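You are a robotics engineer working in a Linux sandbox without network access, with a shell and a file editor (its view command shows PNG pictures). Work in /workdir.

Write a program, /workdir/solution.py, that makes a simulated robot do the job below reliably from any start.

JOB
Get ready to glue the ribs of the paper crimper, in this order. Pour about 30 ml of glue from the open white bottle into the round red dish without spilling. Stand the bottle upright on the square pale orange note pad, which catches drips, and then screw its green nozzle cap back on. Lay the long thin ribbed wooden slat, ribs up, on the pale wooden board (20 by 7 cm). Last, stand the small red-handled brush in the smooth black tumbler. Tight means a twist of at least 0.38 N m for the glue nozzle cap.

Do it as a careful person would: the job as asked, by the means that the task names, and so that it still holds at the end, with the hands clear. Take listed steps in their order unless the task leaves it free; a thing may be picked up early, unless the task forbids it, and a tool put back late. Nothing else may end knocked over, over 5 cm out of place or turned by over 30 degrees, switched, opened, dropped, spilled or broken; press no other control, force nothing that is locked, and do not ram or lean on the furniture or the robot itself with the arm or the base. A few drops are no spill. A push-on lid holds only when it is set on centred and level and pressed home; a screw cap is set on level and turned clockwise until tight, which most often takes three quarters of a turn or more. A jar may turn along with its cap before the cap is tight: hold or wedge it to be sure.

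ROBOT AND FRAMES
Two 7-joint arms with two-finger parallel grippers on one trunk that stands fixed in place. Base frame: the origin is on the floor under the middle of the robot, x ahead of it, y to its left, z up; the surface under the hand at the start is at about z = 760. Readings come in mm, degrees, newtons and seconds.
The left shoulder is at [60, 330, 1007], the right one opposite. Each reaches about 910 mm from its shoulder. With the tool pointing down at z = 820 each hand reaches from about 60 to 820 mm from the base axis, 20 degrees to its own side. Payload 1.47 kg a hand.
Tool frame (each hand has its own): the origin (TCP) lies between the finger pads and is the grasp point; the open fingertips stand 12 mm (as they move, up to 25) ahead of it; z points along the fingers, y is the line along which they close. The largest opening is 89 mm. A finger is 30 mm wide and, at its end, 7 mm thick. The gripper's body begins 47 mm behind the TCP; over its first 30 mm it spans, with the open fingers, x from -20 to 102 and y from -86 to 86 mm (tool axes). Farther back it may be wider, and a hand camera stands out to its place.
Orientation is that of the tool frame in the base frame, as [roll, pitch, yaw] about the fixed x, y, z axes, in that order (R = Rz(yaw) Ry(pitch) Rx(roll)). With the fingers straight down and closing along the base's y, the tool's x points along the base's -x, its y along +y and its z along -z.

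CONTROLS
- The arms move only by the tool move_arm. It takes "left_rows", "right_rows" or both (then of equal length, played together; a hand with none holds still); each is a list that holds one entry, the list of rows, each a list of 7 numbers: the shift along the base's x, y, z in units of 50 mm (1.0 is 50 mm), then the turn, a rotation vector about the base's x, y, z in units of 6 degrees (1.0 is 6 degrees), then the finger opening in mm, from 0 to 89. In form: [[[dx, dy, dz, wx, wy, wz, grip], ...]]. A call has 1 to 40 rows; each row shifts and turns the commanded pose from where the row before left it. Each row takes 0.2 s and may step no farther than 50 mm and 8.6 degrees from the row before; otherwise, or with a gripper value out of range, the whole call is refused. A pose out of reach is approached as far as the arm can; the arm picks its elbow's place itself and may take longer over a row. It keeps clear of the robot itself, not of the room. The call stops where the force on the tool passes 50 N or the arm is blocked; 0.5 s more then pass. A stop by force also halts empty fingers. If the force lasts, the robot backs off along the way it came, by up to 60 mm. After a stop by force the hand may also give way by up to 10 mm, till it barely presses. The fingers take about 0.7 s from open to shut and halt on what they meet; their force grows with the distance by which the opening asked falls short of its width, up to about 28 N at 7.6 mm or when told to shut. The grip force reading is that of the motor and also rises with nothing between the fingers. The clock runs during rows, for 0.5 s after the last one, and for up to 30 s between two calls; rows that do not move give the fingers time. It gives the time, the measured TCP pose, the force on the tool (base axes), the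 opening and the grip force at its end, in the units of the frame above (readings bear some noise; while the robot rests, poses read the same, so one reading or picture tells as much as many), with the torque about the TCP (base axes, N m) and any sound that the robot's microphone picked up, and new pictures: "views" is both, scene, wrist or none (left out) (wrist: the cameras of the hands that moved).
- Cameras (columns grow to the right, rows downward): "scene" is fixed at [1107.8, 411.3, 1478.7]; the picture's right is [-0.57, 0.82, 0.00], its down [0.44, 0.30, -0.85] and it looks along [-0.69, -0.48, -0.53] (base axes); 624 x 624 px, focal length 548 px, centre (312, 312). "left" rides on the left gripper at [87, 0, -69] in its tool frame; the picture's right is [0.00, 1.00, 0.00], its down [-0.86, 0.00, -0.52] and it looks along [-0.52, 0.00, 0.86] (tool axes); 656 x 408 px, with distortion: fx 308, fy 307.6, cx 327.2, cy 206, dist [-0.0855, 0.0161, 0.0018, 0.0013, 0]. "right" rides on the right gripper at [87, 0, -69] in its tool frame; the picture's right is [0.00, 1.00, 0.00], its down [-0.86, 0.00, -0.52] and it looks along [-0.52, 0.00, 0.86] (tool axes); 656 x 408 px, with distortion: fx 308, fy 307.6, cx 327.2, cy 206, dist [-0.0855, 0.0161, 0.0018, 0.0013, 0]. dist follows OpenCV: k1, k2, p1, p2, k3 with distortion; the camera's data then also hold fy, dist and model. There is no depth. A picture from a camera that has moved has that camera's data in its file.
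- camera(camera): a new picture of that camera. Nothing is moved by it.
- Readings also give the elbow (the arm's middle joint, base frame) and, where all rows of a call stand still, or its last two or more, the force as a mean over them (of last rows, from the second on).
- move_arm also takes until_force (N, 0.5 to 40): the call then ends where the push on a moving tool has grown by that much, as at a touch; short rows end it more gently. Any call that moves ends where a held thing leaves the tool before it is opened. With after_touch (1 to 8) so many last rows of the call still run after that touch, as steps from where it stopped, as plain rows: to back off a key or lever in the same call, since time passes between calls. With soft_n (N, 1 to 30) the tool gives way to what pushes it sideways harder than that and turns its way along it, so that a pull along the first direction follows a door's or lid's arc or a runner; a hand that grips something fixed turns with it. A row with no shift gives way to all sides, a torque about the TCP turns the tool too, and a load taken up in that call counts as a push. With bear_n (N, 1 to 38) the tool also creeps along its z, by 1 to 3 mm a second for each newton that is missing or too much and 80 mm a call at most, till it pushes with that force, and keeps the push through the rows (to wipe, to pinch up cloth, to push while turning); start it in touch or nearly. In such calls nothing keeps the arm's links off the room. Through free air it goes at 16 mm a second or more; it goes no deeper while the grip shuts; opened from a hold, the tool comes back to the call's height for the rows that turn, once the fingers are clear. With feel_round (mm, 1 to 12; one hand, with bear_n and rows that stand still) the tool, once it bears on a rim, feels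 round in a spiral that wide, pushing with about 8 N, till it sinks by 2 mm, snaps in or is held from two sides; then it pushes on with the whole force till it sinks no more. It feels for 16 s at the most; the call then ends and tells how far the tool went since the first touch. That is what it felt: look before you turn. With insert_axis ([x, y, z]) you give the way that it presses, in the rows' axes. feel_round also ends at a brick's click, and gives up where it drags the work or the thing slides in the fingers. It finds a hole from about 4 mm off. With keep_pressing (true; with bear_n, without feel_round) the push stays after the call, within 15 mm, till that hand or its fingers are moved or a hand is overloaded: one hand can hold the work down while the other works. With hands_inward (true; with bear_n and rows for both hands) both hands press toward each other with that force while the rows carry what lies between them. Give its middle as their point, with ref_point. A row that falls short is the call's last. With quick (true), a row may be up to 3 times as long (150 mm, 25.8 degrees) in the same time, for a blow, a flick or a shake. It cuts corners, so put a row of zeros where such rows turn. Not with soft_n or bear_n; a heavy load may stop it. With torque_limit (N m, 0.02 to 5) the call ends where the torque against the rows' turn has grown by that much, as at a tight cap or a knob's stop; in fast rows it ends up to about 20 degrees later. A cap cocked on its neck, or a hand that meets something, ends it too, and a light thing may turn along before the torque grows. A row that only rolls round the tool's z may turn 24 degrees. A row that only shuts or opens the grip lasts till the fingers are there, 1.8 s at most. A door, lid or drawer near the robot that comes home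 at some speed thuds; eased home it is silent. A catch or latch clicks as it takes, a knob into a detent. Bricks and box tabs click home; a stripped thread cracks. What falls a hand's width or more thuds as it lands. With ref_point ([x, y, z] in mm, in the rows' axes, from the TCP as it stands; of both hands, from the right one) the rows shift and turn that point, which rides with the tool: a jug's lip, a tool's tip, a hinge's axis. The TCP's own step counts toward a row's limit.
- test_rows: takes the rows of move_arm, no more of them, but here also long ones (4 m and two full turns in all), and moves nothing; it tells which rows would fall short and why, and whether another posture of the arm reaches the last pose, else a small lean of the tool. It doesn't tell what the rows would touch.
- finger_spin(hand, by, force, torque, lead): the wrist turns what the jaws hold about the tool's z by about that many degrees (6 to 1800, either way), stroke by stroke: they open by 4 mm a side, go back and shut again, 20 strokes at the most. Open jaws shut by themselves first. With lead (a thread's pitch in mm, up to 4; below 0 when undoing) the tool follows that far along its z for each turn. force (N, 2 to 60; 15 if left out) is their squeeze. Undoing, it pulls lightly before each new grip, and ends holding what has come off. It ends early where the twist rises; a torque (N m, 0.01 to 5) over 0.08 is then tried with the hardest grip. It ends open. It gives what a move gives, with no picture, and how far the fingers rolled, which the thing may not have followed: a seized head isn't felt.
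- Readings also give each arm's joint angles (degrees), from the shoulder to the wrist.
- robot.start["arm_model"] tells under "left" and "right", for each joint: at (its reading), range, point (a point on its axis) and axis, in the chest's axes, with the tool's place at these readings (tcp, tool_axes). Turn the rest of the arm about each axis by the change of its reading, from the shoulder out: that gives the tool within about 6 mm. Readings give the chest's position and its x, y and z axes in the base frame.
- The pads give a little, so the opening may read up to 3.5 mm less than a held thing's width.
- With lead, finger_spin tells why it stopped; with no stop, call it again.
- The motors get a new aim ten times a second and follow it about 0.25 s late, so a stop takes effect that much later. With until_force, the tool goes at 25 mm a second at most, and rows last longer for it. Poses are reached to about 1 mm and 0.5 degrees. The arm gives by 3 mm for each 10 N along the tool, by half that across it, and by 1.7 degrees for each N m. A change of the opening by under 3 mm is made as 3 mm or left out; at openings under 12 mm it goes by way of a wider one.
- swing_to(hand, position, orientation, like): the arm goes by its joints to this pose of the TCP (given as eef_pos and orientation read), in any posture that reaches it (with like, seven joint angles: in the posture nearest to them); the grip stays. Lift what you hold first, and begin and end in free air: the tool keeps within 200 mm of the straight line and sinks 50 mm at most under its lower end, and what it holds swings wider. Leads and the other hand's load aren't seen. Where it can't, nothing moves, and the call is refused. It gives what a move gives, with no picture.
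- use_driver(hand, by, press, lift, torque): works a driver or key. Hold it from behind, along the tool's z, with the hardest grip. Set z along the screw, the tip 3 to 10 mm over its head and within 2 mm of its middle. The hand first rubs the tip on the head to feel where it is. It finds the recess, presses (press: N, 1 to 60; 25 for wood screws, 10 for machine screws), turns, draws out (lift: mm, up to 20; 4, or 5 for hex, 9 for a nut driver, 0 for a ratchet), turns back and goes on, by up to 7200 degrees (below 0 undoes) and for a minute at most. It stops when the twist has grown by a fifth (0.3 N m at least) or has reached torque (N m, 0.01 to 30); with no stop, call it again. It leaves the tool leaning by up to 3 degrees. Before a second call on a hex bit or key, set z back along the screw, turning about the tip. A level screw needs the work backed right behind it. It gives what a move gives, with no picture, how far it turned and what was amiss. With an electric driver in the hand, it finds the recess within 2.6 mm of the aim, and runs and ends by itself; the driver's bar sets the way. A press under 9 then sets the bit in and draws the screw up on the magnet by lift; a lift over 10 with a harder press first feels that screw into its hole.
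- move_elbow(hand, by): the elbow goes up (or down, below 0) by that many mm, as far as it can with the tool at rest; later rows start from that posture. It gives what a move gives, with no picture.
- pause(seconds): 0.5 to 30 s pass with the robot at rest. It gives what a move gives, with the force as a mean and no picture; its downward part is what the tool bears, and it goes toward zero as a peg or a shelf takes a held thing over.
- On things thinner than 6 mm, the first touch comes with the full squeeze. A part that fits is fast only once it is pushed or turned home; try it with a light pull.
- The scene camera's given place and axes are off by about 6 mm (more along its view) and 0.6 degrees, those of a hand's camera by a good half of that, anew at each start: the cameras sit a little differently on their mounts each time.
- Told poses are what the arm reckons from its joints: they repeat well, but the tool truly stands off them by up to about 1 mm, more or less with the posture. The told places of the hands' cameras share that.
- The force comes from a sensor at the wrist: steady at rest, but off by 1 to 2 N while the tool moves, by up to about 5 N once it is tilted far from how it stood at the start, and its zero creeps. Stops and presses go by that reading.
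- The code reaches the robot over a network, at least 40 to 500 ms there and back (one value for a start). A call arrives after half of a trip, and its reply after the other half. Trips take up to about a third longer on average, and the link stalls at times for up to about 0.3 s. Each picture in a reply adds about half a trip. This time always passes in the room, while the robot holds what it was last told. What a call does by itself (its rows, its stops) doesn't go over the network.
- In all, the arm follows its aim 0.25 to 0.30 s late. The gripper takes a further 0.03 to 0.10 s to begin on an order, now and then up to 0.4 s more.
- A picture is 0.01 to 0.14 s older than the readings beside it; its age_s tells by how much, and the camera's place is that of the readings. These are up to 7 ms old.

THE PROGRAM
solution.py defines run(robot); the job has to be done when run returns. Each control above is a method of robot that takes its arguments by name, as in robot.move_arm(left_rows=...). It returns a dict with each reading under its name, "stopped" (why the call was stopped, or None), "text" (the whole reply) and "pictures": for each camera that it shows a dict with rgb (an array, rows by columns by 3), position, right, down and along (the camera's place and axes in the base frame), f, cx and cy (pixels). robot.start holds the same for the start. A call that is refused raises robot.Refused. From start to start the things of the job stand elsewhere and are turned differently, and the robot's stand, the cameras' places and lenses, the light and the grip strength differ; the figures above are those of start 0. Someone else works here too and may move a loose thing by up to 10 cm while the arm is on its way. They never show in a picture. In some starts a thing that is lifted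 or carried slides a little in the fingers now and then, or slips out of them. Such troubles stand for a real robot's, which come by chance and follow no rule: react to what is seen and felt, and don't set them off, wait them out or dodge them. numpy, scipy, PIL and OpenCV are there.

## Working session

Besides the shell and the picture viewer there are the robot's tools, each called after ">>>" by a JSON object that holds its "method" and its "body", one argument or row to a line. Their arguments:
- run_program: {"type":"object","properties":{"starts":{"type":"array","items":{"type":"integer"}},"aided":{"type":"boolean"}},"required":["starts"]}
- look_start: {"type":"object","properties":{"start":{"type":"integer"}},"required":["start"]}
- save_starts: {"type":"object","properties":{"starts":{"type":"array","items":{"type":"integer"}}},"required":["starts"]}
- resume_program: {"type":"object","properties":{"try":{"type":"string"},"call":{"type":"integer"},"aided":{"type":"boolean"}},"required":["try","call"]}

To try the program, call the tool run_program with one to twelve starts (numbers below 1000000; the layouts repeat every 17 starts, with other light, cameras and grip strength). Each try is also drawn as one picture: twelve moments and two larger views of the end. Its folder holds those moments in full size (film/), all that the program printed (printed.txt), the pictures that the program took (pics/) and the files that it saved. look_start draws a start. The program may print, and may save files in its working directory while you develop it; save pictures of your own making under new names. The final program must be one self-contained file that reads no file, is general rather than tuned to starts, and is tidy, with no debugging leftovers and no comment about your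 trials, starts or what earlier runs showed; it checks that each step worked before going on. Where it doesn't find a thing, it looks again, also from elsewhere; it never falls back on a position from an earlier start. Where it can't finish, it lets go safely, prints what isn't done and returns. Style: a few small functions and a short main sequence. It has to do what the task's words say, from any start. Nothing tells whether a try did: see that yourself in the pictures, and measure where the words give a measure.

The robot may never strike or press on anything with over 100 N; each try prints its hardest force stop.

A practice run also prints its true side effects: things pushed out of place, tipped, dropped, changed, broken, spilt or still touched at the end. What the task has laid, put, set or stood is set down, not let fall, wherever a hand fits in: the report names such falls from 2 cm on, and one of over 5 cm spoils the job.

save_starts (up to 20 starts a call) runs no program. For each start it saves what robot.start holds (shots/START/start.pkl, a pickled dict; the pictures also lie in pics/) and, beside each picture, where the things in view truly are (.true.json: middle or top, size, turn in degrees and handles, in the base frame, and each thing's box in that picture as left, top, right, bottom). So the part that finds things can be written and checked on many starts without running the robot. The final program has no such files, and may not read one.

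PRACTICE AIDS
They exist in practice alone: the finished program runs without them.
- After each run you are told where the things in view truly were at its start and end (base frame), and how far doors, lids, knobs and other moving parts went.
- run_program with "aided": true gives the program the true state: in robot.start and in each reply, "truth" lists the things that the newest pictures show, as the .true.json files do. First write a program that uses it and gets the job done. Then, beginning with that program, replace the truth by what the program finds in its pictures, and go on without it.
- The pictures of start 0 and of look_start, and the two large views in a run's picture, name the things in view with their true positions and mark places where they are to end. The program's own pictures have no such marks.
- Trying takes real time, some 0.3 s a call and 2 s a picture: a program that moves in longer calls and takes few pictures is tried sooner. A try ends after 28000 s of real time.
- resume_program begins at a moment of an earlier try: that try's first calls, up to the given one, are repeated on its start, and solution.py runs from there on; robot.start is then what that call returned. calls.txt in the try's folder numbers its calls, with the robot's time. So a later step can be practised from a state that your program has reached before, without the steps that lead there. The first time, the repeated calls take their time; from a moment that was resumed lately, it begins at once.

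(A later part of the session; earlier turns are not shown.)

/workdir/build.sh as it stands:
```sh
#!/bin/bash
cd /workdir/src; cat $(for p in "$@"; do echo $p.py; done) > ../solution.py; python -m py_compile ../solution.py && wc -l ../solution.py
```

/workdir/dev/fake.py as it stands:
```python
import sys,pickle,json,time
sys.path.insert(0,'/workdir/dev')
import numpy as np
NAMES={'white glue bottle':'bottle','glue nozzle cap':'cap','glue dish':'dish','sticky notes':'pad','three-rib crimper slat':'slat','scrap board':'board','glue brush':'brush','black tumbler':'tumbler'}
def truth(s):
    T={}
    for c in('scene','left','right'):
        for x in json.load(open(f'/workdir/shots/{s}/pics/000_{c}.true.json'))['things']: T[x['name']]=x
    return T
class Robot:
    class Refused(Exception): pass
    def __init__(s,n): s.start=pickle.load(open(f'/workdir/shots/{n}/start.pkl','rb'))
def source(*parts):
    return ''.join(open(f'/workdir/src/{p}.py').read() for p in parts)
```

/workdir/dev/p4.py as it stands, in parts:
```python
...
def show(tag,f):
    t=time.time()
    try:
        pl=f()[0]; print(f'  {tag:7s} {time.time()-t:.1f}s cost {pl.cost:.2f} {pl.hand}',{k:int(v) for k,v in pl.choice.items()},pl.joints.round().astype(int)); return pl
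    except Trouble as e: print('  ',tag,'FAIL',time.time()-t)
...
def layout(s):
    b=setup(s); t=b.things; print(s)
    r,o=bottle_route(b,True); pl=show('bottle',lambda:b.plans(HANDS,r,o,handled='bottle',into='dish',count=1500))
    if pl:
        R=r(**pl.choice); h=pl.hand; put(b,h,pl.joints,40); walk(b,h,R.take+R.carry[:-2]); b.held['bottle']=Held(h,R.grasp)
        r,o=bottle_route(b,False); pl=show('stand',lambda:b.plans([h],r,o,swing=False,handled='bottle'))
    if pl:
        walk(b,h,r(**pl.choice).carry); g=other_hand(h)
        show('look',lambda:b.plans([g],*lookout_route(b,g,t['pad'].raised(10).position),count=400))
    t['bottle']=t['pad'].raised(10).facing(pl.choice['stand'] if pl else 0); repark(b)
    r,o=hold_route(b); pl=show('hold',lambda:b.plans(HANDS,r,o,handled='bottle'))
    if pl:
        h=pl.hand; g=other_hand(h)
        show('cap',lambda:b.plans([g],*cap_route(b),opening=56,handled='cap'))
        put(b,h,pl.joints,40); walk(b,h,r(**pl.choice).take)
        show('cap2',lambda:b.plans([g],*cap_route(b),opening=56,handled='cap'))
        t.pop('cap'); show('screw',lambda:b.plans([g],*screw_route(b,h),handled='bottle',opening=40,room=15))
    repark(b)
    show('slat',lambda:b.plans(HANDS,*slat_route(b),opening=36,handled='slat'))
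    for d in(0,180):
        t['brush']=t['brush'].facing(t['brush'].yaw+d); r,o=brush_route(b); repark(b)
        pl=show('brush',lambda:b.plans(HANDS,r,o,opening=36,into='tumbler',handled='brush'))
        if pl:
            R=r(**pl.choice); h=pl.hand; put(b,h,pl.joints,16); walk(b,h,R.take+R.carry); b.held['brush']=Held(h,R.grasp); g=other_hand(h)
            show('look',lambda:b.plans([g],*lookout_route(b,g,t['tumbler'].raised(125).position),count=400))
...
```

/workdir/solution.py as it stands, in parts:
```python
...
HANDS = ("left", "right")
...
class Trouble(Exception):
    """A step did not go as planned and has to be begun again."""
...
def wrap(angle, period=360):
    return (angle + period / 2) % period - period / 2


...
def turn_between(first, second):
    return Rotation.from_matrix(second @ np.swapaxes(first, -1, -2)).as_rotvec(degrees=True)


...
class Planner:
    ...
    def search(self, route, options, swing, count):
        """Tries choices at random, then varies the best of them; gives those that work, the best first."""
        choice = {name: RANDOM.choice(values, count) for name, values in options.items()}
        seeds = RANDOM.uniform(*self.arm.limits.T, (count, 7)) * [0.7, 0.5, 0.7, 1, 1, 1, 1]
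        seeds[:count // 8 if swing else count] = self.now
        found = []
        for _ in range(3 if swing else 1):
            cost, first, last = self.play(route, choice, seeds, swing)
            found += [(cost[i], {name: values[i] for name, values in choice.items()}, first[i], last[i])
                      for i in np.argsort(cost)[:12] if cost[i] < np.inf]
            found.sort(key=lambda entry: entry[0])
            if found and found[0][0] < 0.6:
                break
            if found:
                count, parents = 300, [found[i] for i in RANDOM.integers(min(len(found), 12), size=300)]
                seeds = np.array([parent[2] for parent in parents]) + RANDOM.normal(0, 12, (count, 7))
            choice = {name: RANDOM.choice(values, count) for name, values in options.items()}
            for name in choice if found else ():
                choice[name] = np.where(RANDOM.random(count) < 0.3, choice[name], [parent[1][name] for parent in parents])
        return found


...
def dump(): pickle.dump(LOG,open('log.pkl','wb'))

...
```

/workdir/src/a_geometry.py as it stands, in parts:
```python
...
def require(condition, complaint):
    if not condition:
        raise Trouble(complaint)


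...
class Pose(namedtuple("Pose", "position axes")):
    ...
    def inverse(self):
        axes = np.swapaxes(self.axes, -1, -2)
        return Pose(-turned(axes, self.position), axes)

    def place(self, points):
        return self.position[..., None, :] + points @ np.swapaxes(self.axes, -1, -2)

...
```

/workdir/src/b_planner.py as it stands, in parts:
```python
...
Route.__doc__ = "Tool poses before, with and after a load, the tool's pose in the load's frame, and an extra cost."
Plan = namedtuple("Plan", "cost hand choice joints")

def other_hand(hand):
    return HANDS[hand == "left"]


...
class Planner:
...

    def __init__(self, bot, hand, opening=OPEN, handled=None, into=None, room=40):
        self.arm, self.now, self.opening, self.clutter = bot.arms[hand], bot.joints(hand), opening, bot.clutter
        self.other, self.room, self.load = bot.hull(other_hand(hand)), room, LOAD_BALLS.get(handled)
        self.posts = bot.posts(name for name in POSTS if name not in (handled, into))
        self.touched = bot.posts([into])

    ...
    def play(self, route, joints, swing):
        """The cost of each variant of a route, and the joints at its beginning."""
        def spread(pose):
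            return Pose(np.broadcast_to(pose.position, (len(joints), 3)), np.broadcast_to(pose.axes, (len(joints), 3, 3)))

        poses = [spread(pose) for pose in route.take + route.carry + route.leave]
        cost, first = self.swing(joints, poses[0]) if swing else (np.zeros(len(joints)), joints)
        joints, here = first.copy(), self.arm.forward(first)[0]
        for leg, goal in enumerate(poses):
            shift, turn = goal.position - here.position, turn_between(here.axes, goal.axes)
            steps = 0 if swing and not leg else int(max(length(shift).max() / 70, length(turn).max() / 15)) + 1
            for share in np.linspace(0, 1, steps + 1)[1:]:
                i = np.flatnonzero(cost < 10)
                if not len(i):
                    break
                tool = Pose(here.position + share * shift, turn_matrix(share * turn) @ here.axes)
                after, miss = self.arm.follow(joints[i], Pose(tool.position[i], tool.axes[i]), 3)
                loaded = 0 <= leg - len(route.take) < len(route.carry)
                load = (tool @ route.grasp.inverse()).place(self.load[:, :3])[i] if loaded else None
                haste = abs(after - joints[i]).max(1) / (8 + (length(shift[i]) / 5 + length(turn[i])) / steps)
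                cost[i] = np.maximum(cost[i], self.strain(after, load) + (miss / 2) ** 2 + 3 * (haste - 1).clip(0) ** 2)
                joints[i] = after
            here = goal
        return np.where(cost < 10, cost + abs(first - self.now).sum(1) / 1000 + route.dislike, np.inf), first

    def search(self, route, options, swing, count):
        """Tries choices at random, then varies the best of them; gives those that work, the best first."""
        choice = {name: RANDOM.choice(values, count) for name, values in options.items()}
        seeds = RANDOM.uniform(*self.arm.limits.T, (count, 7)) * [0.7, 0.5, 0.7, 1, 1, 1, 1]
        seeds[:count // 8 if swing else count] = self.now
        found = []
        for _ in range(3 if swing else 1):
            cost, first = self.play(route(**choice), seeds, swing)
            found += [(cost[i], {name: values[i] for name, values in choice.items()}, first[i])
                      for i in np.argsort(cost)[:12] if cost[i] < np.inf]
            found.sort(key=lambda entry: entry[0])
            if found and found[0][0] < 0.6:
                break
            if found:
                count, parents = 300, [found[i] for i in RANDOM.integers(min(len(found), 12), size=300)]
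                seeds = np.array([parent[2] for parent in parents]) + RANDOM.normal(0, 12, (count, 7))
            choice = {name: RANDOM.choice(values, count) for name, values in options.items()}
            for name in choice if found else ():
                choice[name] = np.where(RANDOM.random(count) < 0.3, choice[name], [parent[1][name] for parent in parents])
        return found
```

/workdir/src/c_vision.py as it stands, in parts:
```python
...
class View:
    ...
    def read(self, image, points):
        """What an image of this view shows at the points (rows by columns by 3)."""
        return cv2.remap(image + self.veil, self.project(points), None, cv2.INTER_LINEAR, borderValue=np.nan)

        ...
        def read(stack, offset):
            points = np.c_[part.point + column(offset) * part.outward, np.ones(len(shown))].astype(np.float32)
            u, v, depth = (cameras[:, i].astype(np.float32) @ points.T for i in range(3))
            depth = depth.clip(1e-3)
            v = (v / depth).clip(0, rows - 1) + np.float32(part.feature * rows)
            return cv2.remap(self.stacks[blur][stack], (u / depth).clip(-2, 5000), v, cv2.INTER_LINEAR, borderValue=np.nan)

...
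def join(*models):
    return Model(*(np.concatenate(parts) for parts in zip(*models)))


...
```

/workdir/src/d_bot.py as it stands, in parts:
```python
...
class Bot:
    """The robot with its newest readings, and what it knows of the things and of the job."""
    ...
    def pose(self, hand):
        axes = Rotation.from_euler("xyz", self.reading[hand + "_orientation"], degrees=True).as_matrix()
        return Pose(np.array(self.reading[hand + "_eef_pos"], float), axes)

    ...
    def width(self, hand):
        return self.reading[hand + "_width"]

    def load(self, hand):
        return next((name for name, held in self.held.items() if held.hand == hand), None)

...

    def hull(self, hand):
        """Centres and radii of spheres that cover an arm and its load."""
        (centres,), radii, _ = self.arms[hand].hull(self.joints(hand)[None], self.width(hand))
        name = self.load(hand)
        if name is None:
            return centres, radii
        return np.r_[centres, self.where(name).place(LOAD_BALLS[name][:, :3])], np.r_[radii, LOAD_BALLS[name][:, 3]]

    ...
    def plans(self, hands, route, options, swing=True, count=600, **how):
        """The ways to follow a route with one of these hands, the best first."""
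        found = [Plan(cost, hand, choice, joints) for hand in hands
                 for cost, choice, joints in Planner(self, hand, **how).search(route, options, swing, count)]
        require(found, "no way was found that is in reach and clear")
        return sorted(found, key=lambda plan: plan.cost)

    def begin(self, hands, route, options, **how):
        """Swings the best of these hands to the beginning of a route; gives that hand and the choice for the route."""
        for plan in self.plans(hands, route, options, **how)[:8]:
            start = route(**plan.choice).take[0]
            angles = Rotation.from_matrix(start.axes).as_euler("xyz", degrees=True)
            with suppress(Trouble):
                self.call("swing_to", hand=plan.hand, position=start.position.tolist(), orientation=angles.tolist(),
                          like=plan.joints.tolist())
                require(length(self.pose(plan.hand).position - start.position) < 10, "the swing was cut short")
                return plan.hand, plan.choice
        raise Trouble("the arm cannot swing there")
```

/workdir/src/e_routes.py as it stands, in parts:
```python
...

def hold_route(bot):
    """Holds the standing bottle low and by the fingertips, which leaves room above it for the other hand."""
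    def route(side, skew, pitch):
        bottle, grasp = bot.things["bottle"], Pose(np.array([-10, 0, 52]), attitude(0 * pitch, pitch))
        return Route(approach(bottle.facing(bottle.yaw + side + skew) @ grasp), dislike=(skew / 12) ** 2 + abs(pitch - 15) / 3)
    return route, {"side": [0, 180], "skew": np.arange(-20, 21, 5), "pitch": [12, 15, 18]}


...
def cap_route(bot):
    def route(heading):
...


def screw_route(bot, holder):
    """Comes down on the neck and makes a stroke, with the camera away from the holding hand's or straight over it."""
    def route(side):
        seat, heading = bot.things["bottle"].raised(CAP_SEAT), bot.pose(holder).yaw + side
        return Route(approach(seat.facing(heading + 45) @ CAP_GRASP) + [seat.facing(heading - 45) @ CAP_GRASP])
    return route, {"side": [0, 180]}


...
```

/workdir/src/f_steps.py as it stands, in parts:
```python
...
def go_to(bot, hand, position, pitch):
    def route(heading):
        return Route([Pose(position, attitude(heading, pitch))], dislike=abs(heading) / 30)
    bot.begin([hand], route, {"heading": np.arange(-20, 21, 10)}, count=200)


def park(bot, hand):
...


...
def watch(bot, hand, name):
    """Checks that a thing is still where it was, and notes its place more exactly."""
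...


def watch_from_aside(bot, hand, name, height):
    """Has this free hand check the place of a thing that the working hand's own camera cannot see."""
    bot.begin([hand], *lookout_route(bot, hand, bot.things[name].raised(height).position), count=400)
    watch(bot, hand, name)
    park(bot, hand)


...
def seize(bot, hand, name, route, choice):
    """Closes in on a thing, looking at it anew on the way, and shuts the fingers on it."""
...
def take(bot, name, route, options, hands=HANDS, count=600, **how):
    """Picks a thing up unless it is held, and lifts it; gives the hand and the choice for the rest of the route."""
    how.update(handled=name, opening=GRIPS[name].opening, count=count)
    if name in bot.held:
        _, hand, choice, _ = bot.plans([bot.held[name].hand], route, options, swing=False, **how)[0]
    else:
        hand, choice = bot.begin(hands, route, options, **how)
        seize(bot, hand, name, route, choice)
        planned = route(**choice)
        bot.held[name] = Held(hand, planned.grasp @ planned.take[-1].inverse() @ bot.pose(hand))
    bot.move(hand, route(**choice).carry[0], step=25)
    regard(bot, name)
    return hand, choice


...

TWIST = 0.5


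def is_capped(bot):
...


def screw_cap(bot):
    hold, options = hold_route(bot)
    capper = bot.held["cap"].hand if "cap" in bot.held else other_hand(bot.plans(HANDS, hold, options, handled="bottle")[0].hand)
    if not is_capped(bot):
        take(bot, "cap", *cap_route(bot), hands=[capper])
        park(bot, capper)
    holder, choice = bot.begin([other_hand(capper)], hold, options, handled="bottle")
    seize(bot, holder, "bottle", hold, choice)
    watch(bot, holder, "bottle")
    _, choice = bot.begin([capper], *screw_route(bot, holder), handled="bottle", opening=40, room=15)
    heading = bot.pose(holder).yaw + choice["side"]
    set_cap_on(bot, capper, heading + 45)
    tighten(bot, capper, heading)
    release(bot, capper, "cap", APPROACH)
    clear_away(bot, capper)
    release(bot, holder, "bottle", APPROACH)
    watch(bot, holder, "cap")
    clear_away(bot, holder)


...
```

```bash
cd /workdir/dev; export OMP_NUM_THREADS=1 OPENBLAS_NUM_THREADS=1; (python p4.py 1 2 3 4 5 6 7 8 > /tmp/a.txt &  python p4.py 9 10 11 12 13 14 15 16 > /tmp/b.txt; wait); cat /tmp/a.txt /tmp/b.txt > /tmp/c.txt; python - <<'EOF'
import re
row=''
for l in open('/tmp/c.txt'):
    if l[0]!=' ': print(row); row=l.strip().ljust(3); continue
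    p=l.split(); row+=f" {p[0]} "+('FAIL ' if p[1]=='FAIL' else f"{float(p[3]):.1f}{p[4][0]}")
print(row)
EOF
```

```text
1   bottle 0.4l stand 0.0l look 1.2r hold 0.5l cap 0.7r cap2 0.8r screw 0.6r slat 0.5r brush 0.1r look 1.1l brush 2.9r look 1.1l
2   bottle 4.7l stand 0.1l look 1.1r hold 0.5r cap 0.2l cap2 0.2l screw 0.7l slat 0.4r brush 0.4r look 1.1l brush 0.2r look 1.1l
3   bottle 0.5l stand 0.1l look 1.5r hold 0.5l cap 0.1r cap2 0.1r screw 0.7r slat 5.2r brush 0.2r look 1.1l brush 0.2r look 1.1l
4   bottle 1.0l stand 0.2l look 1.8r hold 1.1l cap 0.1r cap2 0.1r screw 0.6r slat 0.6r brush 0.1r look 1.1l brush 0.8r look 1.1l
5   bottle 0.5l stand 0.0l look 1.5r hold 0.4l cap 0.3r cap2 0.3r screw 0.6r slat 6.6l brush 0.4r look 1.1l brush 0.7r look 1.1l
6   bottle 1.1l stand 0.0l look 1.6r hold 0.3l cap 0.1r cap2 7.2r screw 0.6r slat 0.5r brush 0.6r look 1.0l brush 0.1r look 1.1l
7   bottle 0.6r stand 0.0r look 1.8l hold 0.7r cap 0.7l cap2 0.7l screw 0.7l slat 2.7r brush 0.2r look 1.1l brush 0.1r look 1.1l
8   bottle 0.8r stand 0.1r look 1.6l hold 0.6r cap 0.2l cap2 FAIL  screw 0.6l slat 0.5r brush 0.2r look 1.1l brush 0.5r look 1.1l
9   bottle 4.2l stand 1.4l look 1.2r hold 0.4r cap 0.2l cap2 7.3l screw 0.7l slat 0.6r brush 0.1r look 1.1l brush 6.1r look 1.1l
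10  bottle 2.3l stand 0.1l look 1.2r hold 0.7r cap 0.2l cap2 1.5l screw 0.6l slat 0.6r brush 0.1r look 1.0l brush 0.5l look 1.1r
11  bottle 0.6r stand 0.1r look 1.3l hold 0.3r cap 0.3l cap2 0.3l screw 0.7l slat 0.5r brush 0.6r look 1.1l brush 0.4r look 1.1l
12  bottle 1.3l stand 2.5l look 2.2r hold 3.3l cap 0.1r cap2 0.1r screw 0.6r slat 0.5r brush 0.2r look 1.1l brush 0.2r look 1.0l
13  bottle 0.5r stand 0.0r look 1.5l hold 3.3r cap 0.2l cap2 FAIL  screw 0.6l slat 0.6r brush 0.1r look 1.1l brush 0.6r look 1.1l
14  bottle 2.1l stand 0.1l look 1.9r hold 1.0l cap 0.2r cap2 0.6r screw 0.6r slat 0.4r brush 0.5l look 1.1r brush 0.1r look 1.1l
15  bottle 2.2r stand 0.1r look 1.2l hold 0.5l cap 0.2r cap2 0.2r screw FAIL  slat 8.2r brush 0.2r look 1.1l brush 0.2r look 1.1l
16  bottle 0.4l stand 0.1l look 1.2r hold 0.5l cap 0.1r cap2 0.1r screw 0.7r slat 0.5r brush 0.6r look 1.1l brush 0.2l look 1.1r/workdir/dev/p4.py:54: UserWarning: Gimbal lock detected. Setting third angle to zero since it is not possible to uniquely determine all angles.
  R=r(**pl.choice); h=pl.hand; put(b,h,pl.joints,16); walk(b,h,R.take+R.carry); b.held['brush']=Held(h,R.grasp); g=other_hand(h)
```

```bash
cd /workdir/dev; export OMP_NUM_THREADS=1 OPENBLAS_NUM_THREADS=1; grep -A12 "^15" /tmp/c.txt; python - <<'EOF'
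from fake import *
for s in range(17):
    T=truth(s); print(s,' '.join(f"{n}:{T[k]['centre'][0]:.0f},{T[k]['centre'][1]:.0f}" for k,n in NAMES.items()))
EOF
```

```text
15
  bottle  2.1s cost 2.18 right {'side': 180, 'skew': -25, 'pitch': 25, 'spout': 110, 'stand': 60} [   9   54  -26   53   82  103 -111]
  stand   0.2s cost 0.09 right {'side': 180, 'skew': 0, 'pitch': 25, 'spout': 170, 'stand': 60} [  47   -3  -22  138   74   69 -131]
  look    0.2s cost 1.22 left {'heading': -100, 'pitch': 40, 'distance': 330} [ 97 -95 -96  88 -14  93 -97]
  hold    0.4s cost 0.46 left {'side': 180, 'skew': 0, 'pitch': 15} [ 128  -55 -125   74   22  109 -114]
  cap     0.2s cost 0.16 right {'heading': 10} [ 34  -3  -4 113   0  70  20]
  cap2    0.2s cost 0.16 right {'heading': 10} [ 24  -3   6 113   0  70  20]
   screw FAIL 0.1740710735321045
  slat    0.8s cost 8.23 right {'side': 0, 'along': -10, 'lean': 0, 'end': 0, 'slide': 0, 'height': 50} [  6  49   0  37   0  94 -89]
  brush   0.5s cost 0.18 right {'side': 0, 'lean': 10, 'heading': -70} [ 37 -10  -7 121 -12  69 -88]
  look    0.2s cost 1.08 left {'heading': -80, 'pitch': 60, 'distance': 330} [  27   -6  -28  124   65   68 -112]
  brush   0.4s cost 0.19 right {'side': 0, 'lean': 10, 'heading': 140} [ 18   2 -14 106  10  76  58]
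  look    0.2s cost 1.11 left {'heading': -100, 'pitch': 60, 'distance': 330} [  11   19  -18   94   62   94 -118]
0 bottle:504,28 cap:410,-50 dish:281,25 pad:420,133 slat:708,-301 board:561,-150 brush:276,-163 tumbler:413,241
1 bottle:512,51 cap:410,-50 dish:390,359 pad:358,28 slat:626,-251 board:460,-284 brush:282,-240 tumbler:716,84
2 bottle:696,71 cap:460,-50 dish:310,55 pad:356,-150 slat:642,-54 board:602,-236 brush:409,-345 tumbler:510,76
3 bottle:763,146 cap:460,-100 dish:456,304 pad:455,165 slat:731,-294 board:610,-298 brush:519,-258 tumbler:586,-121
4 bottle:524,4 cap:410,-50 dish:346,260 pad:348,133 slat:641,-245 board:508,-302 brush:323,-260 tumbler:731,127
5 bottle:371,104 cap:410,-50 dish:414,291 pad:458,39 slat:701,38 board:527,-140 brush:336,-236 tumbler:634,-48
6 bottle:367,136 cap:410,0 dish:401,401 pad:257,-21 slat:668,-90 board:526,-296 brush:345,-223 tumbler:556,125
7 bottle:572,70 cap:460,-50 dish:370,119 pad:370,-70 slat:785,-90 board:594,-129 brush:423,-242 tumbler:727,94
8 bottle:603,-241 cap:460,-100 dish:463,152 pad:306,88 slat:678,-273 board:559,-381 brush:332,-168 tumbler:720,56
9 bottle:533,-19 cap:410,-50 dish:432,323 pad:262,-58 slat:677,-117 board:505,-159 brush:318,-360 tumbler:557,105
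10 bottle:718,-1 cap:410,-50 dish:438,88 pad:302,9 slat:695,-120 board:531,-286 brush:302,-125 tumbler:565,100
11 bottle:756,-6 cap:460,-50 dish:428,214 pad:407,-134 slat:672,-131 board:546,-136 brush:423,-313 tumbler:775,176
12 bottle:522,-167 cap:410,-50 dish:411,86 pad:265,144 slat:634,-108 board:542,-325 brush:334,-159 tumbler:566,114
13 bottle:304,-15 cap:410,-50 dish:416,204 pad:400,50 slat:668,-140 board:541,-76 brush:403,-375 tumbler:709,72
14 bottle:593,-48 cap:410,-50 dish:410,331 pad:349,40 slat:669,-172 board:581,-327 brush:350,-214 tumbler:651,127
15 bottle:695,-51 cap:460,-100 dish:345,28 pad:490,210 slat:725,-251 board:650,-241 brush:488,-206 tumbler:552,11
16 bottle:317,163 cap:410,0 dish:381,357 pad:442,186 slat:651,-223 board:528,-243 brush:319,-283 tumbler:578,127
```

```bash
cd /workdir && df -h . | tail -1; du -sh runs; python - <<'EOF'
import re
def sub(f,a,b):
    s=open(f).read(); assert a in s,(f,a); open(f,'w').write(s.replace(a,b))
P='src/b_planner.py'
sub(P,'"cost hand choice joints")','"cost hand choice first last")')
sub(P,'into=None, room=40):','into=None, room=40, beside=None):')
sub(P,'bot.hull(other_hand(hand)), room','bot.hull(other_hand(hand), beside), room')
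sub(P,'and the joints at its beginning."""','and the joints at its beginning and end."""')
sub(P,'route.dislike, np.inf), first\n','route.dislike, np.inf), first, joints\n')
sub(P,'cost, first = self.play(','cost, first, last = self.play(')
sub(P,'choice.items()}, first[i])','choice.items()}, first[i], last[i])')
B='src/d_bot.py'
sub(B,'''    def hull(self, hand):
        """Centres and radii of spheres that cover an arm and its load."""
        (centres,), radii, _ = self.arms[hand].hull(self.joints(hand)[None], self.width(hand))
        name = self.load(hand)
''','''    def hull(self, hand, joints=None):
        """Centres and radii of spheres that cover an arm and its load."""
        joints, name = self.joints(hand) if joints is None else joints, self.load(hand)
        (centres,), radii, _ = self.arms[hand].hull(joints[None], self.width(hand))
''')
sub(B,'''[Plan(cost, hand, choice, joints) for hand in hands
                 for cost, choice, joints in Planner''','''[Plan(cost, hand, *rest) for hand in hands for cost, *rest in Planner''')
sub(B,'''    def begin(self, hands, route, options, **how):
        """Swings the best of these hands to the beginning of a route; gives that hand and the choice for the route."""
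        for plan in self.plans(hands, route, options, **how)[:8]:''','''    def begin(self, route, plans):
        """Swings to the beginning of a route by the first of the plans that the robot accepts, and gives that plan."""
        for plan in plans[:8]:''')
sub(B,'like=plan.joints.tolist()','like=plan.first.tolist()')
sub(B,'return plan.hand, plan.choice','return plan')
sub(B,'''        raise Trouble("the arm cannot swing there")
''','''        raise Trouble("the arm cannot swing there")

    def swing(self, hands, route, options, **how):
        return self.begin(route, self.plans(hands, route, options, **how))
''')
R='src/e_routes.py'
sub(R,'def hold_route(bot):','def hold_route(bot, sides=(0, 180)):')
sub(R,'return route, {"side": [0, 180], "skew": np.arange(-20, 21, 5)','return route, {"side": sides, "skew": np.arange(-20, 21, 5)')
sub(R,'def screw_route(bot, holder):','def screw_route(bot, hold):')
sub(R,'bot.pose(holder).yaw + side','hold.yaw + side')
S='src/f_steps.py'
sub(S,'bot.begin([hand], route, {"heading"','bot.swing([hand], route, {"heading"')
sub(S,'bot.begin([hand], *lookout_route','bot.swing([hand], *lookout_route')
sub(S,'''        _, hand, choice, _ = bot.plans([bot.held[name].hand], route, options, swing=False, **how)[0]
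''','''        _, hand, choice, *_ = bot.plans([bot.held[name].hand], route, options, swing=False, **how)[0]
''')
sub(S,'hand, choice = bot.begin(hands, route, options, **how)','_, hand, choice, *_ = bot.swing(hands, route, options, **how)')
sub(S,'''def screw_cap(bot):
    hold, options = hold_route(bot)
    capper = bot.held["cap"].hand if "cap" in bot.held else other_hand(bot.plans(HANDS, hold, options, handled="bottle")[0].hand)
    if not is_capped(bot):
        take(bot, "cap", *cap_route(bot), hands=[capper])
        park(bot, capper)
    holder, choice = bot.begin([other_hand(capper)], hold, options, handled="bottle")
    seize(bot, holder, "bottle", hold, choice)
    watch(bot, holder, "bottle")
    _, choice = bot.begin([capper], *screw_route(bot, holder), handled="bottle", opening=40, room=15)
    heading = bot.pose(holder).yaw + choice["side"]
''','''def plan_holds(bot):
    """The ways for a free hand to hold the bottle so that the other can reach its neck, the best first."""
    found = []
    for hand, side in [(hand, side) for hand in HANDS for side in (0, 180) if not bot.load(hand)]:
        with suppress(Trouble):
            route, options = hold_route(bot, [side])
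            plan = bot.plans([hand], route, options, count=400, handled="bottle")[0]
            screw = bot.plans([other_hand(hand)], *screw_route(bot, route(**plan.choice).take[-1]), beside=plan.last, **AT_NECK)[0]
            found.append(plan._replace(cost=plan.cost + screw.cost))
    require(found, "the hands cannot both reach the bottle")
    return sorted(found, key=lambda plan: plan.cost)


def screw_cap(bot):
    capper = other_hand(plan_holds(bot)[0].hand)
    if not is_capped(bot):
        take(bot, "cap", *cap_route(bot), hands=[capper])
        park(bot, capper)
    hold = hold_route(bot)[0]
    _, holder, choice, *_ = bot.begin(hold, plan_holds(bot))
    seize(bot, holder, "bottle", hold, choice)
    watch(bot, holder, "bottle")
    capper = other_hand(holder)
    heading = bot.pose(holder).yaw + bot.swing([capper], *screw_route(bot, bot.pose(holder)), **AT_NECK).choice["side"]
''')
sub(S,'TWIST = 0.5\n','TWIST = 0.5\nAT_NECK = {"handled": "bottle", "opening": 40, "room": 15}\n')
T='dev/p4.py'
s=open(T).read().replace('pl.joints','pl.first').replace("pl=show('hold',lambda:b.plans(HANDS,r,o,handled='bottle'))","pl=show('hold',lambda:plan_holds(b))").replace("screw_route(b,h)","screw_route(b,b.pose(h))"); open(T,'w').write(s)
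EOF
cat > src/z_dev.py <<'EOF'


# ================= development logging
import pickle, sys, time, traceback
NAMES={'white glue bottle':'bottle','glue nozzle cap':'cap','glue dish':'dish','sticky notes':'pad','three-rib crimper slat':'slat','scrap board':'board','glue brush':'brush','black tumbler':'tumbler'}
LOG=[]; TRUTH={}; STATE={}
def _note(rep):
    t=rep.get('truth')
    if t:
        for x in (t['things'] if isinstance(t,dict) else t): TRUTH[NAMES.get(x['name'],x['name'])]=dict(x,when=len(LOG))
def _stack(depth=2):
    f=sys._getframe(depth); out=[]
    while f and f.f_code.co_name not in('attempt','_run','run'):
        if f.f_code.co_name[0] not in '_<': out.append(f.f_code.co_name)
        f=f.f_back
    return '/'.join(out[::-1])
def _r(x,n=1): return np.round(np.asarray(x,float),n).tolist()
def say(*a): print(f"[{STATE.get('n',0):3d} t={STATE['bot'].reading['time']:6.1f}]",*a)
_call,_view,_refine,_find,_amount,_plans,_run=Bot.call,Bot.view,refine,find,glue_amount,Bot.plans,run
def _logged_call(self,control,**a):
    STATE['bot']=self; self.reading.pop('truth',None)
    try: _call(self,control,**a)
    except Trouble as e: STATE['n']=STATE.get('n',0)+1; say('REFUSED',_stack(),e); raise
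    STATE['n']=STATE.get('n',0)+1; r=self.reading; _note(r)
    if control=='camera': return
    h=a.get('hand') or ('left' if 'left_rows' in a else 'right')
    extra=[l for l in r['text'].split('\n') if l and not l.startswith(('left','right','time','chest','stopped','taken'))]
    where=_stack()
    if r['stopped'] or extra or where.endswith('jaws') and not self.grip[h] or 'tighten' in where:
        say(where,h,r[h+'_eef_pos'],r[h+'_orientation'],'F',r[h+'_contact_force'],'T',r[h+'_torque'],'w',r[h+'_width'],(r['stopped'] or '')[:90],*extra)
def _logged_view(self,hand):
    v=_view(self,hand)
    LOG.append(dict(n=STATE['n'],tag=_stack(),hand=hand,position=v.position,tool=tuple(self.pose(hand)),width=self.width(hand),time=self.reading['time'],
        truth={k:dict(x) for k,x in TRUTH.items()},things={k:tuple(p) for k,p in self.things.items()},held={k:(x.hand,tuple(x.grasp)) for k,x in self.held.items()},fits=[]))
    return v
CENTRE={'bottle':63,'cap':23,'dish':23,'pad':5,'slat':2.5,'board':6,'brush':5,'tumbler':62.5}
def _err(name,pose):
    if name not in TRUTH: return ''
    t=TRUTH[name]; c=pose.place(np.array([[0,0,CENTRE[name]]]))[0]
    tilt=np.degrees(np.arccos(np.clip(pose.axes[2,2],-1,1)))
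    return f"err {_r(c-t['centre'])} yaw {wrap(pose.yaw-t['yaw'],YAWS.get(name,(1e-3,))[0]):.0f} tilt {tilt:.0f}/{t['tilt']}"+(' (old)' if t['when']<len(LOG)-1 else '')
def _logged_refine(views,model,pose,reach,*a,**k):
    fit=_refine(views,model,pose,reach,*a,**k); caller=sys._getframe(1).f_code.co_name
    if caller not in('find','polish','view'):
        name=next((n for n,m in MODELS.items() if m is model),'dish' if model is RIM else 'bottle')
        d=pose.inverse()@fit.pose
        LOG[-1]['fits'].append((name,tuple(pose),tuple(fit.pose),fit.score,fit.count))
        if caller!='meter_out': say(_stack(),name,f'score {fit.score:.2f}/{fit.count:.0f} moved',_r(d.position),_r(turn_between(np.eye(3),d.axes),0),_err(name,fit.pose))
        else: STATE['rim']=f'rim {fit.score:.2f} {_r(fit.pose.position)}'
    return fit
def _logged_find(views,name,*a,**k):
    fit=_find(views,name,*a,**k); say('find',name,f'score {fit.score:.2f}/{fit.count:.0f}',_r(fit.pose.position,0),_r(fit.pose.yaw,0),_err(name,fit.pose)); return fit
def _logged_amount(view,dish):
    a=_amount(view,dish); b=STATE['bot']; up=b.where('bottle').axes[2,2]
    say(f'glue {a:.1f} tilt {np.degrees(np.arccos(up)):.1f}',STATE.get('rim'),TRUTH.get('bottle',{}).get('tilt','')); return a
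def _logged_plans(self,*a,**k):
    STATE['bot']=self; p=_plans(self,*a,**k); w=_stack()
    if 'go_to' not in w or p[0].cost>2: say(w,f'plan {p[0].cost:.1f}',p[0].hand,{n:int(v) for n,v in p[0].choice.items()},_r(p[0].first,0))
    return p
Bot.call,Bot.view,refine,find,glue_amount,Bot.plans=_logged_call,_logged_view,_logged_refine,_logged_find,_logged_amount,_logged_plans
def run(robot):
    _note(robot.start)
    try: _run(robot)
    except Exception: print(traceback.format_exc())
    pickle.dump(LOG,open('log.pkl','wb'))
EOF
cat > b.sh <<'EOF'
#!/bin/bash
cd /workdir; ./build.sh a_geometry b_planner c_vision d_bot e_routes f_steps "$@"
EOF
chmod +x b.sh; ./b.sh z_dev; python -m pyflakes solution.py 2>&1 | head; cd dev;  export OMP_NUM_THREADS=1 OPENBLAS_NUM_THREADS=1; python p4.py 15 | head -8
```

```text
/dev/vda        252G  1.9G   80G   3% /
346M	runs
1209 ../solution.py
python3.13: No module named pyflakes
15
  bottle  2.4s cost 2.47 right {'side': 180, 'skew': -25, 'pitch': 35, 'spout': 100, 'stand': 60} [  13   51  -28   52   74  100 -108]
  stand   0.2s cost 0.25 right {'side': 0, 'skew': 0, 'pitch': 30, 'spout': 150, 'stand': 70} [  54  -13  -21  144   70   48 -117]
  look    0.1s cost 1.21 left {'heading': -80, 'pitch': 40, 'distance': 330} [ -24   31  -21  117   63  107 -157]
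  hold    1.5s cost 5.94 right {'side': 0, 'skew': -5, 'pitch': 18} [  78    0  -32  128  136   26 -145]
  cap     0.1s cost 0.20 left {'heading': -80} [ 24  25  30  80 -12  78 -25]
  cap2    0.4s cost 2.51 left {'heading': 0} [  6  34  59  79 -29  83  64]
  screw   0.4s cost 2.95 left {'side': 0} [ 39  -6 -23 116  -3  70 -52]
```

>>> {"method": "run_program", "body": {
  "starts": [0],
  "aided": true
}}

```text
start 0: the program ran to its end; ended at 490 s after 405 calls; force stops 0; side effects: none; picture: runs/008_start0/film.png
truly, at the start (base frame, mm): white glue bottle middle [504.0, 28.0, 823.0], turned -41.0 degrees; glue dish middle [281.0, 25.0, 783.0], turned 44.0 degrees; sticky notes middle [420.0, 133.0, 765.0], turned 2.0 degrees; three-rib crimper slat middle [708.0, -301.0, 762.0], turned 87.0 degrees; scrap board middle [561.0, -150.0, 766.0], turned 101.0 degrees; glue brush middle [276.0, -163.0, 765.0], turned -72.0 degrees; black tumbler middle [413.0, 241.0, 823.0], turned 23.0 degrees; stapler arm middle [535.0, 272.0, 801.0], turned to -0.0 degrees (shut 0.0, open 9.0); glue nozzle cap middle [410.0, -50.0, 783.0], turned 90.0 degrees; stapler middle [535.0, 270.0, 776.0], turned 98.0 degrees
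truly, at the end (base frame, mm): white glue bottle middle [421.0, 126.0, 833.0], turned -60.0 degrees; glue dish middle [281.0, 25.0, 783.0], turned 44.0 degrees; sticky notes middle [420.0, 133.0, 765.0], turned 2.0 degrees; three-rib crimper slat middle [708.0, -301.0, 762.0], turned 87.0 degrees; scrap board middle [561.0, -150.0, 766.0], turned 101.0 degrees; glue brush middle [276.0, -163.0, 765.0], turned -72.0 degrees; black tumbler middle [413.0, 241.0, 823.0], turned 23.0 degrees; glue stick cap middle [430.0, 480.0, 842.0], turned 90.0 degrees; glue stick middle [430.0, 480.0, 804.0], turned 90.0 degrees; bone folder middle [340.0, 530.0, 763.0], turned 90.0 degrees; finished prop bag middle [500.0, -600.0, 783.0]; yardstick middle [270.0, 650.0, 761.0], turned 90.0 degrees; spring clamp arm middle [382.0, 699.0, 773.0], turned to -0.0 degrees (shut 0.0, open 36.0); spring clamp middle [413.0, 695.0, 773.0], turned 90.0 degrees; stapler arm middle [535.0, 272.0, 801.0], turned to -0.0 degrees (shut 0.0, open 9.0); stapler middle [535.0, 270.0, 776.0], turned 98.0 degrees
truly, parts that move: stapler arm turns from 0 (shut) to 9 (open) degrees: -0 at the start, -0 to -0 on the way, -0 at the end; binder clip handle turns from 0 (shut) to 42 (open) degrees: -0 at the start, -0 to -0 on the way, -0 at the end; binder clip handle turns from 0 (shut) to 42 (open) degrees: -0 at the start, -0 to -0 on the way, -0 at the end; left glasses arm turns from 0 (shut) to 72 (open) degrees: 0 at the start, 0 to 0 on the way, 0 at the end; binder clip handle turns from 0 (shut) to 42 (open) degrees: -0 at the start, -0 to -0 on the way, -0 at the end; spring clamp arm turns from 0 (shut) to 36 (open) degrees: -0 at the start, -0 to -0 on the way, -0 at the end
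0, 133.0, 760.0] 4.0 err [-0.4, -0.2, 0.0] yaw 2 tilt 0/0
[379 t= 416.5] find tumbler score 0.69/59 [413.0, 242.0, 760.0] 0.0 err [-0.3, 0.6, -0.5] yaw -0 tilt 0/0
[379 t= 416.5] find board score 0.70/185 [560.0, -148.0, 760.0] -259.0 err [-0.8, 1.6, 0.0] yaw 0 tilt 0/0
[379 t= 416.5] find slat score 0.71/230 [709.0, -299.0, 760.0] 87.0 err [0.8, 2.0, 0.5] yaw -0 tilt 0/0
[379 t= 416.5] find slat score 0.68/228 [706.0, -293.0, 772.0] 87.0 err [-1.6, 8.3, 12.5] yaw -0 tilt 0/0
[379 t= 416.5] find brush score 0.71/57 [276.0, -161.0, 760.0] -72.0 err [0.2, 2.0, -0.0] yaw -0 tilt 0/0
[379 t= 416.5] survey bottle score 0.51/268 moved [-0.3, 0.0, 0.0] [0.0, 0.0, 0.0] err [-0.6, 1.0, 0.0] yaw -8 tilt 0/0
[379 t= 416.5] screw_cap/plan_holds plan 4.5 left {'side': 0, 'skew': -20, 'pitch': 15} [77.0, 60.0, -41.0, 51.0, -23.0, 130.0, 120.0]
[379 t= 416.5] screw_cap/plan_holds plan 1.6 right {'side': 0, 'skew': 0, 'pitch': 15} [42.0, 18.0, -29.0, 112.0, 80.0, 92.0, -130.0]
screw_cap: the hands cannot both reach the bottle
[399 t= 462.2] find bottle score 0.51/257 [420.0, 128.0, 760.0] -230.0 err [-1.1, 2.5, -10.0] yaw 10 tilt 0/0
[399 t= 462.2] find bottle score 0.55/258 [420.0, 127.0, 770.0] -247.0 err [-1.1, 0.8, 0.0] yaw -7 tilt 0/0
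[399 t= 462.2] find dish score 0.62/111 [281.0, 24.0, 760.0] 0.0 err [-0.4, -0.5, 0.0] yaw 0 tilt 0/0
[399 t= 462.2] find pad score 0.48/91 [420.0, 133.0, 760.0] 4.0 err [-0.4, -0.0, 0.0] yaw 2 tilt 0/0
[399 t= 462.2] find tumbler score 0.70/58 [412.0, 242.0, 760.0] 0.0 err [-0.9, 0.8, -0.5] yaw -0 tilt 0/0
[399 t= 462.2] find board score 0.59/170 [561.0, -148.0, 760.0] -259.0 err [-0.0, 2.0, 0.0] yaw 0 tilt 0/0
[399 t= 462.2] find slat score 0.72/252 [709.0, -298.0, 760.0] 87.0 err [1.0, 2.6, 0.5] yaw -0 tilt 0/0
[399 t= 462.2] find slat score 0.65/243 [707.0, -291.0, 772.0] 87.0 err [-1.2, 9.8, 12.5] yaw -0 tilt 0/0
[399 t= 462.2] find brush score 0.64/42 [276.0, -163.0, 760.0] -71.0 err [-0.1, 0.5, 0.0] yaw 1 tilt 0/0
[399 t= 462.2] survey bottle score 0.52/254 moved [-0.0, -0.1, 0.0] [0.0, 0.0, 3.0] err [-0.9, 0.8, 0.0] yaw -3 tilt 0/0
[399 t= 462.2] screw_cap/plan_holds plan 9.9 left {'side': 0, 'skew': -20, 'pitch': 18} [78.0, 74.0, -72.0, 41.0, 1.0, 134.0, 107.0]
[399 t= 462.2] screw_cap/plan_holds plan 1.7 right {'side': 0, 'skew': 0, 'pitch': 15} [134.0, -79.0, -89.0, 111.0, -6.0, 52.0, -82.0]
screw_cap: the hands cannot both reach the bottle
Not done: screw the cap on; lay the slat on the board; stand the brush in the tumbler
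```

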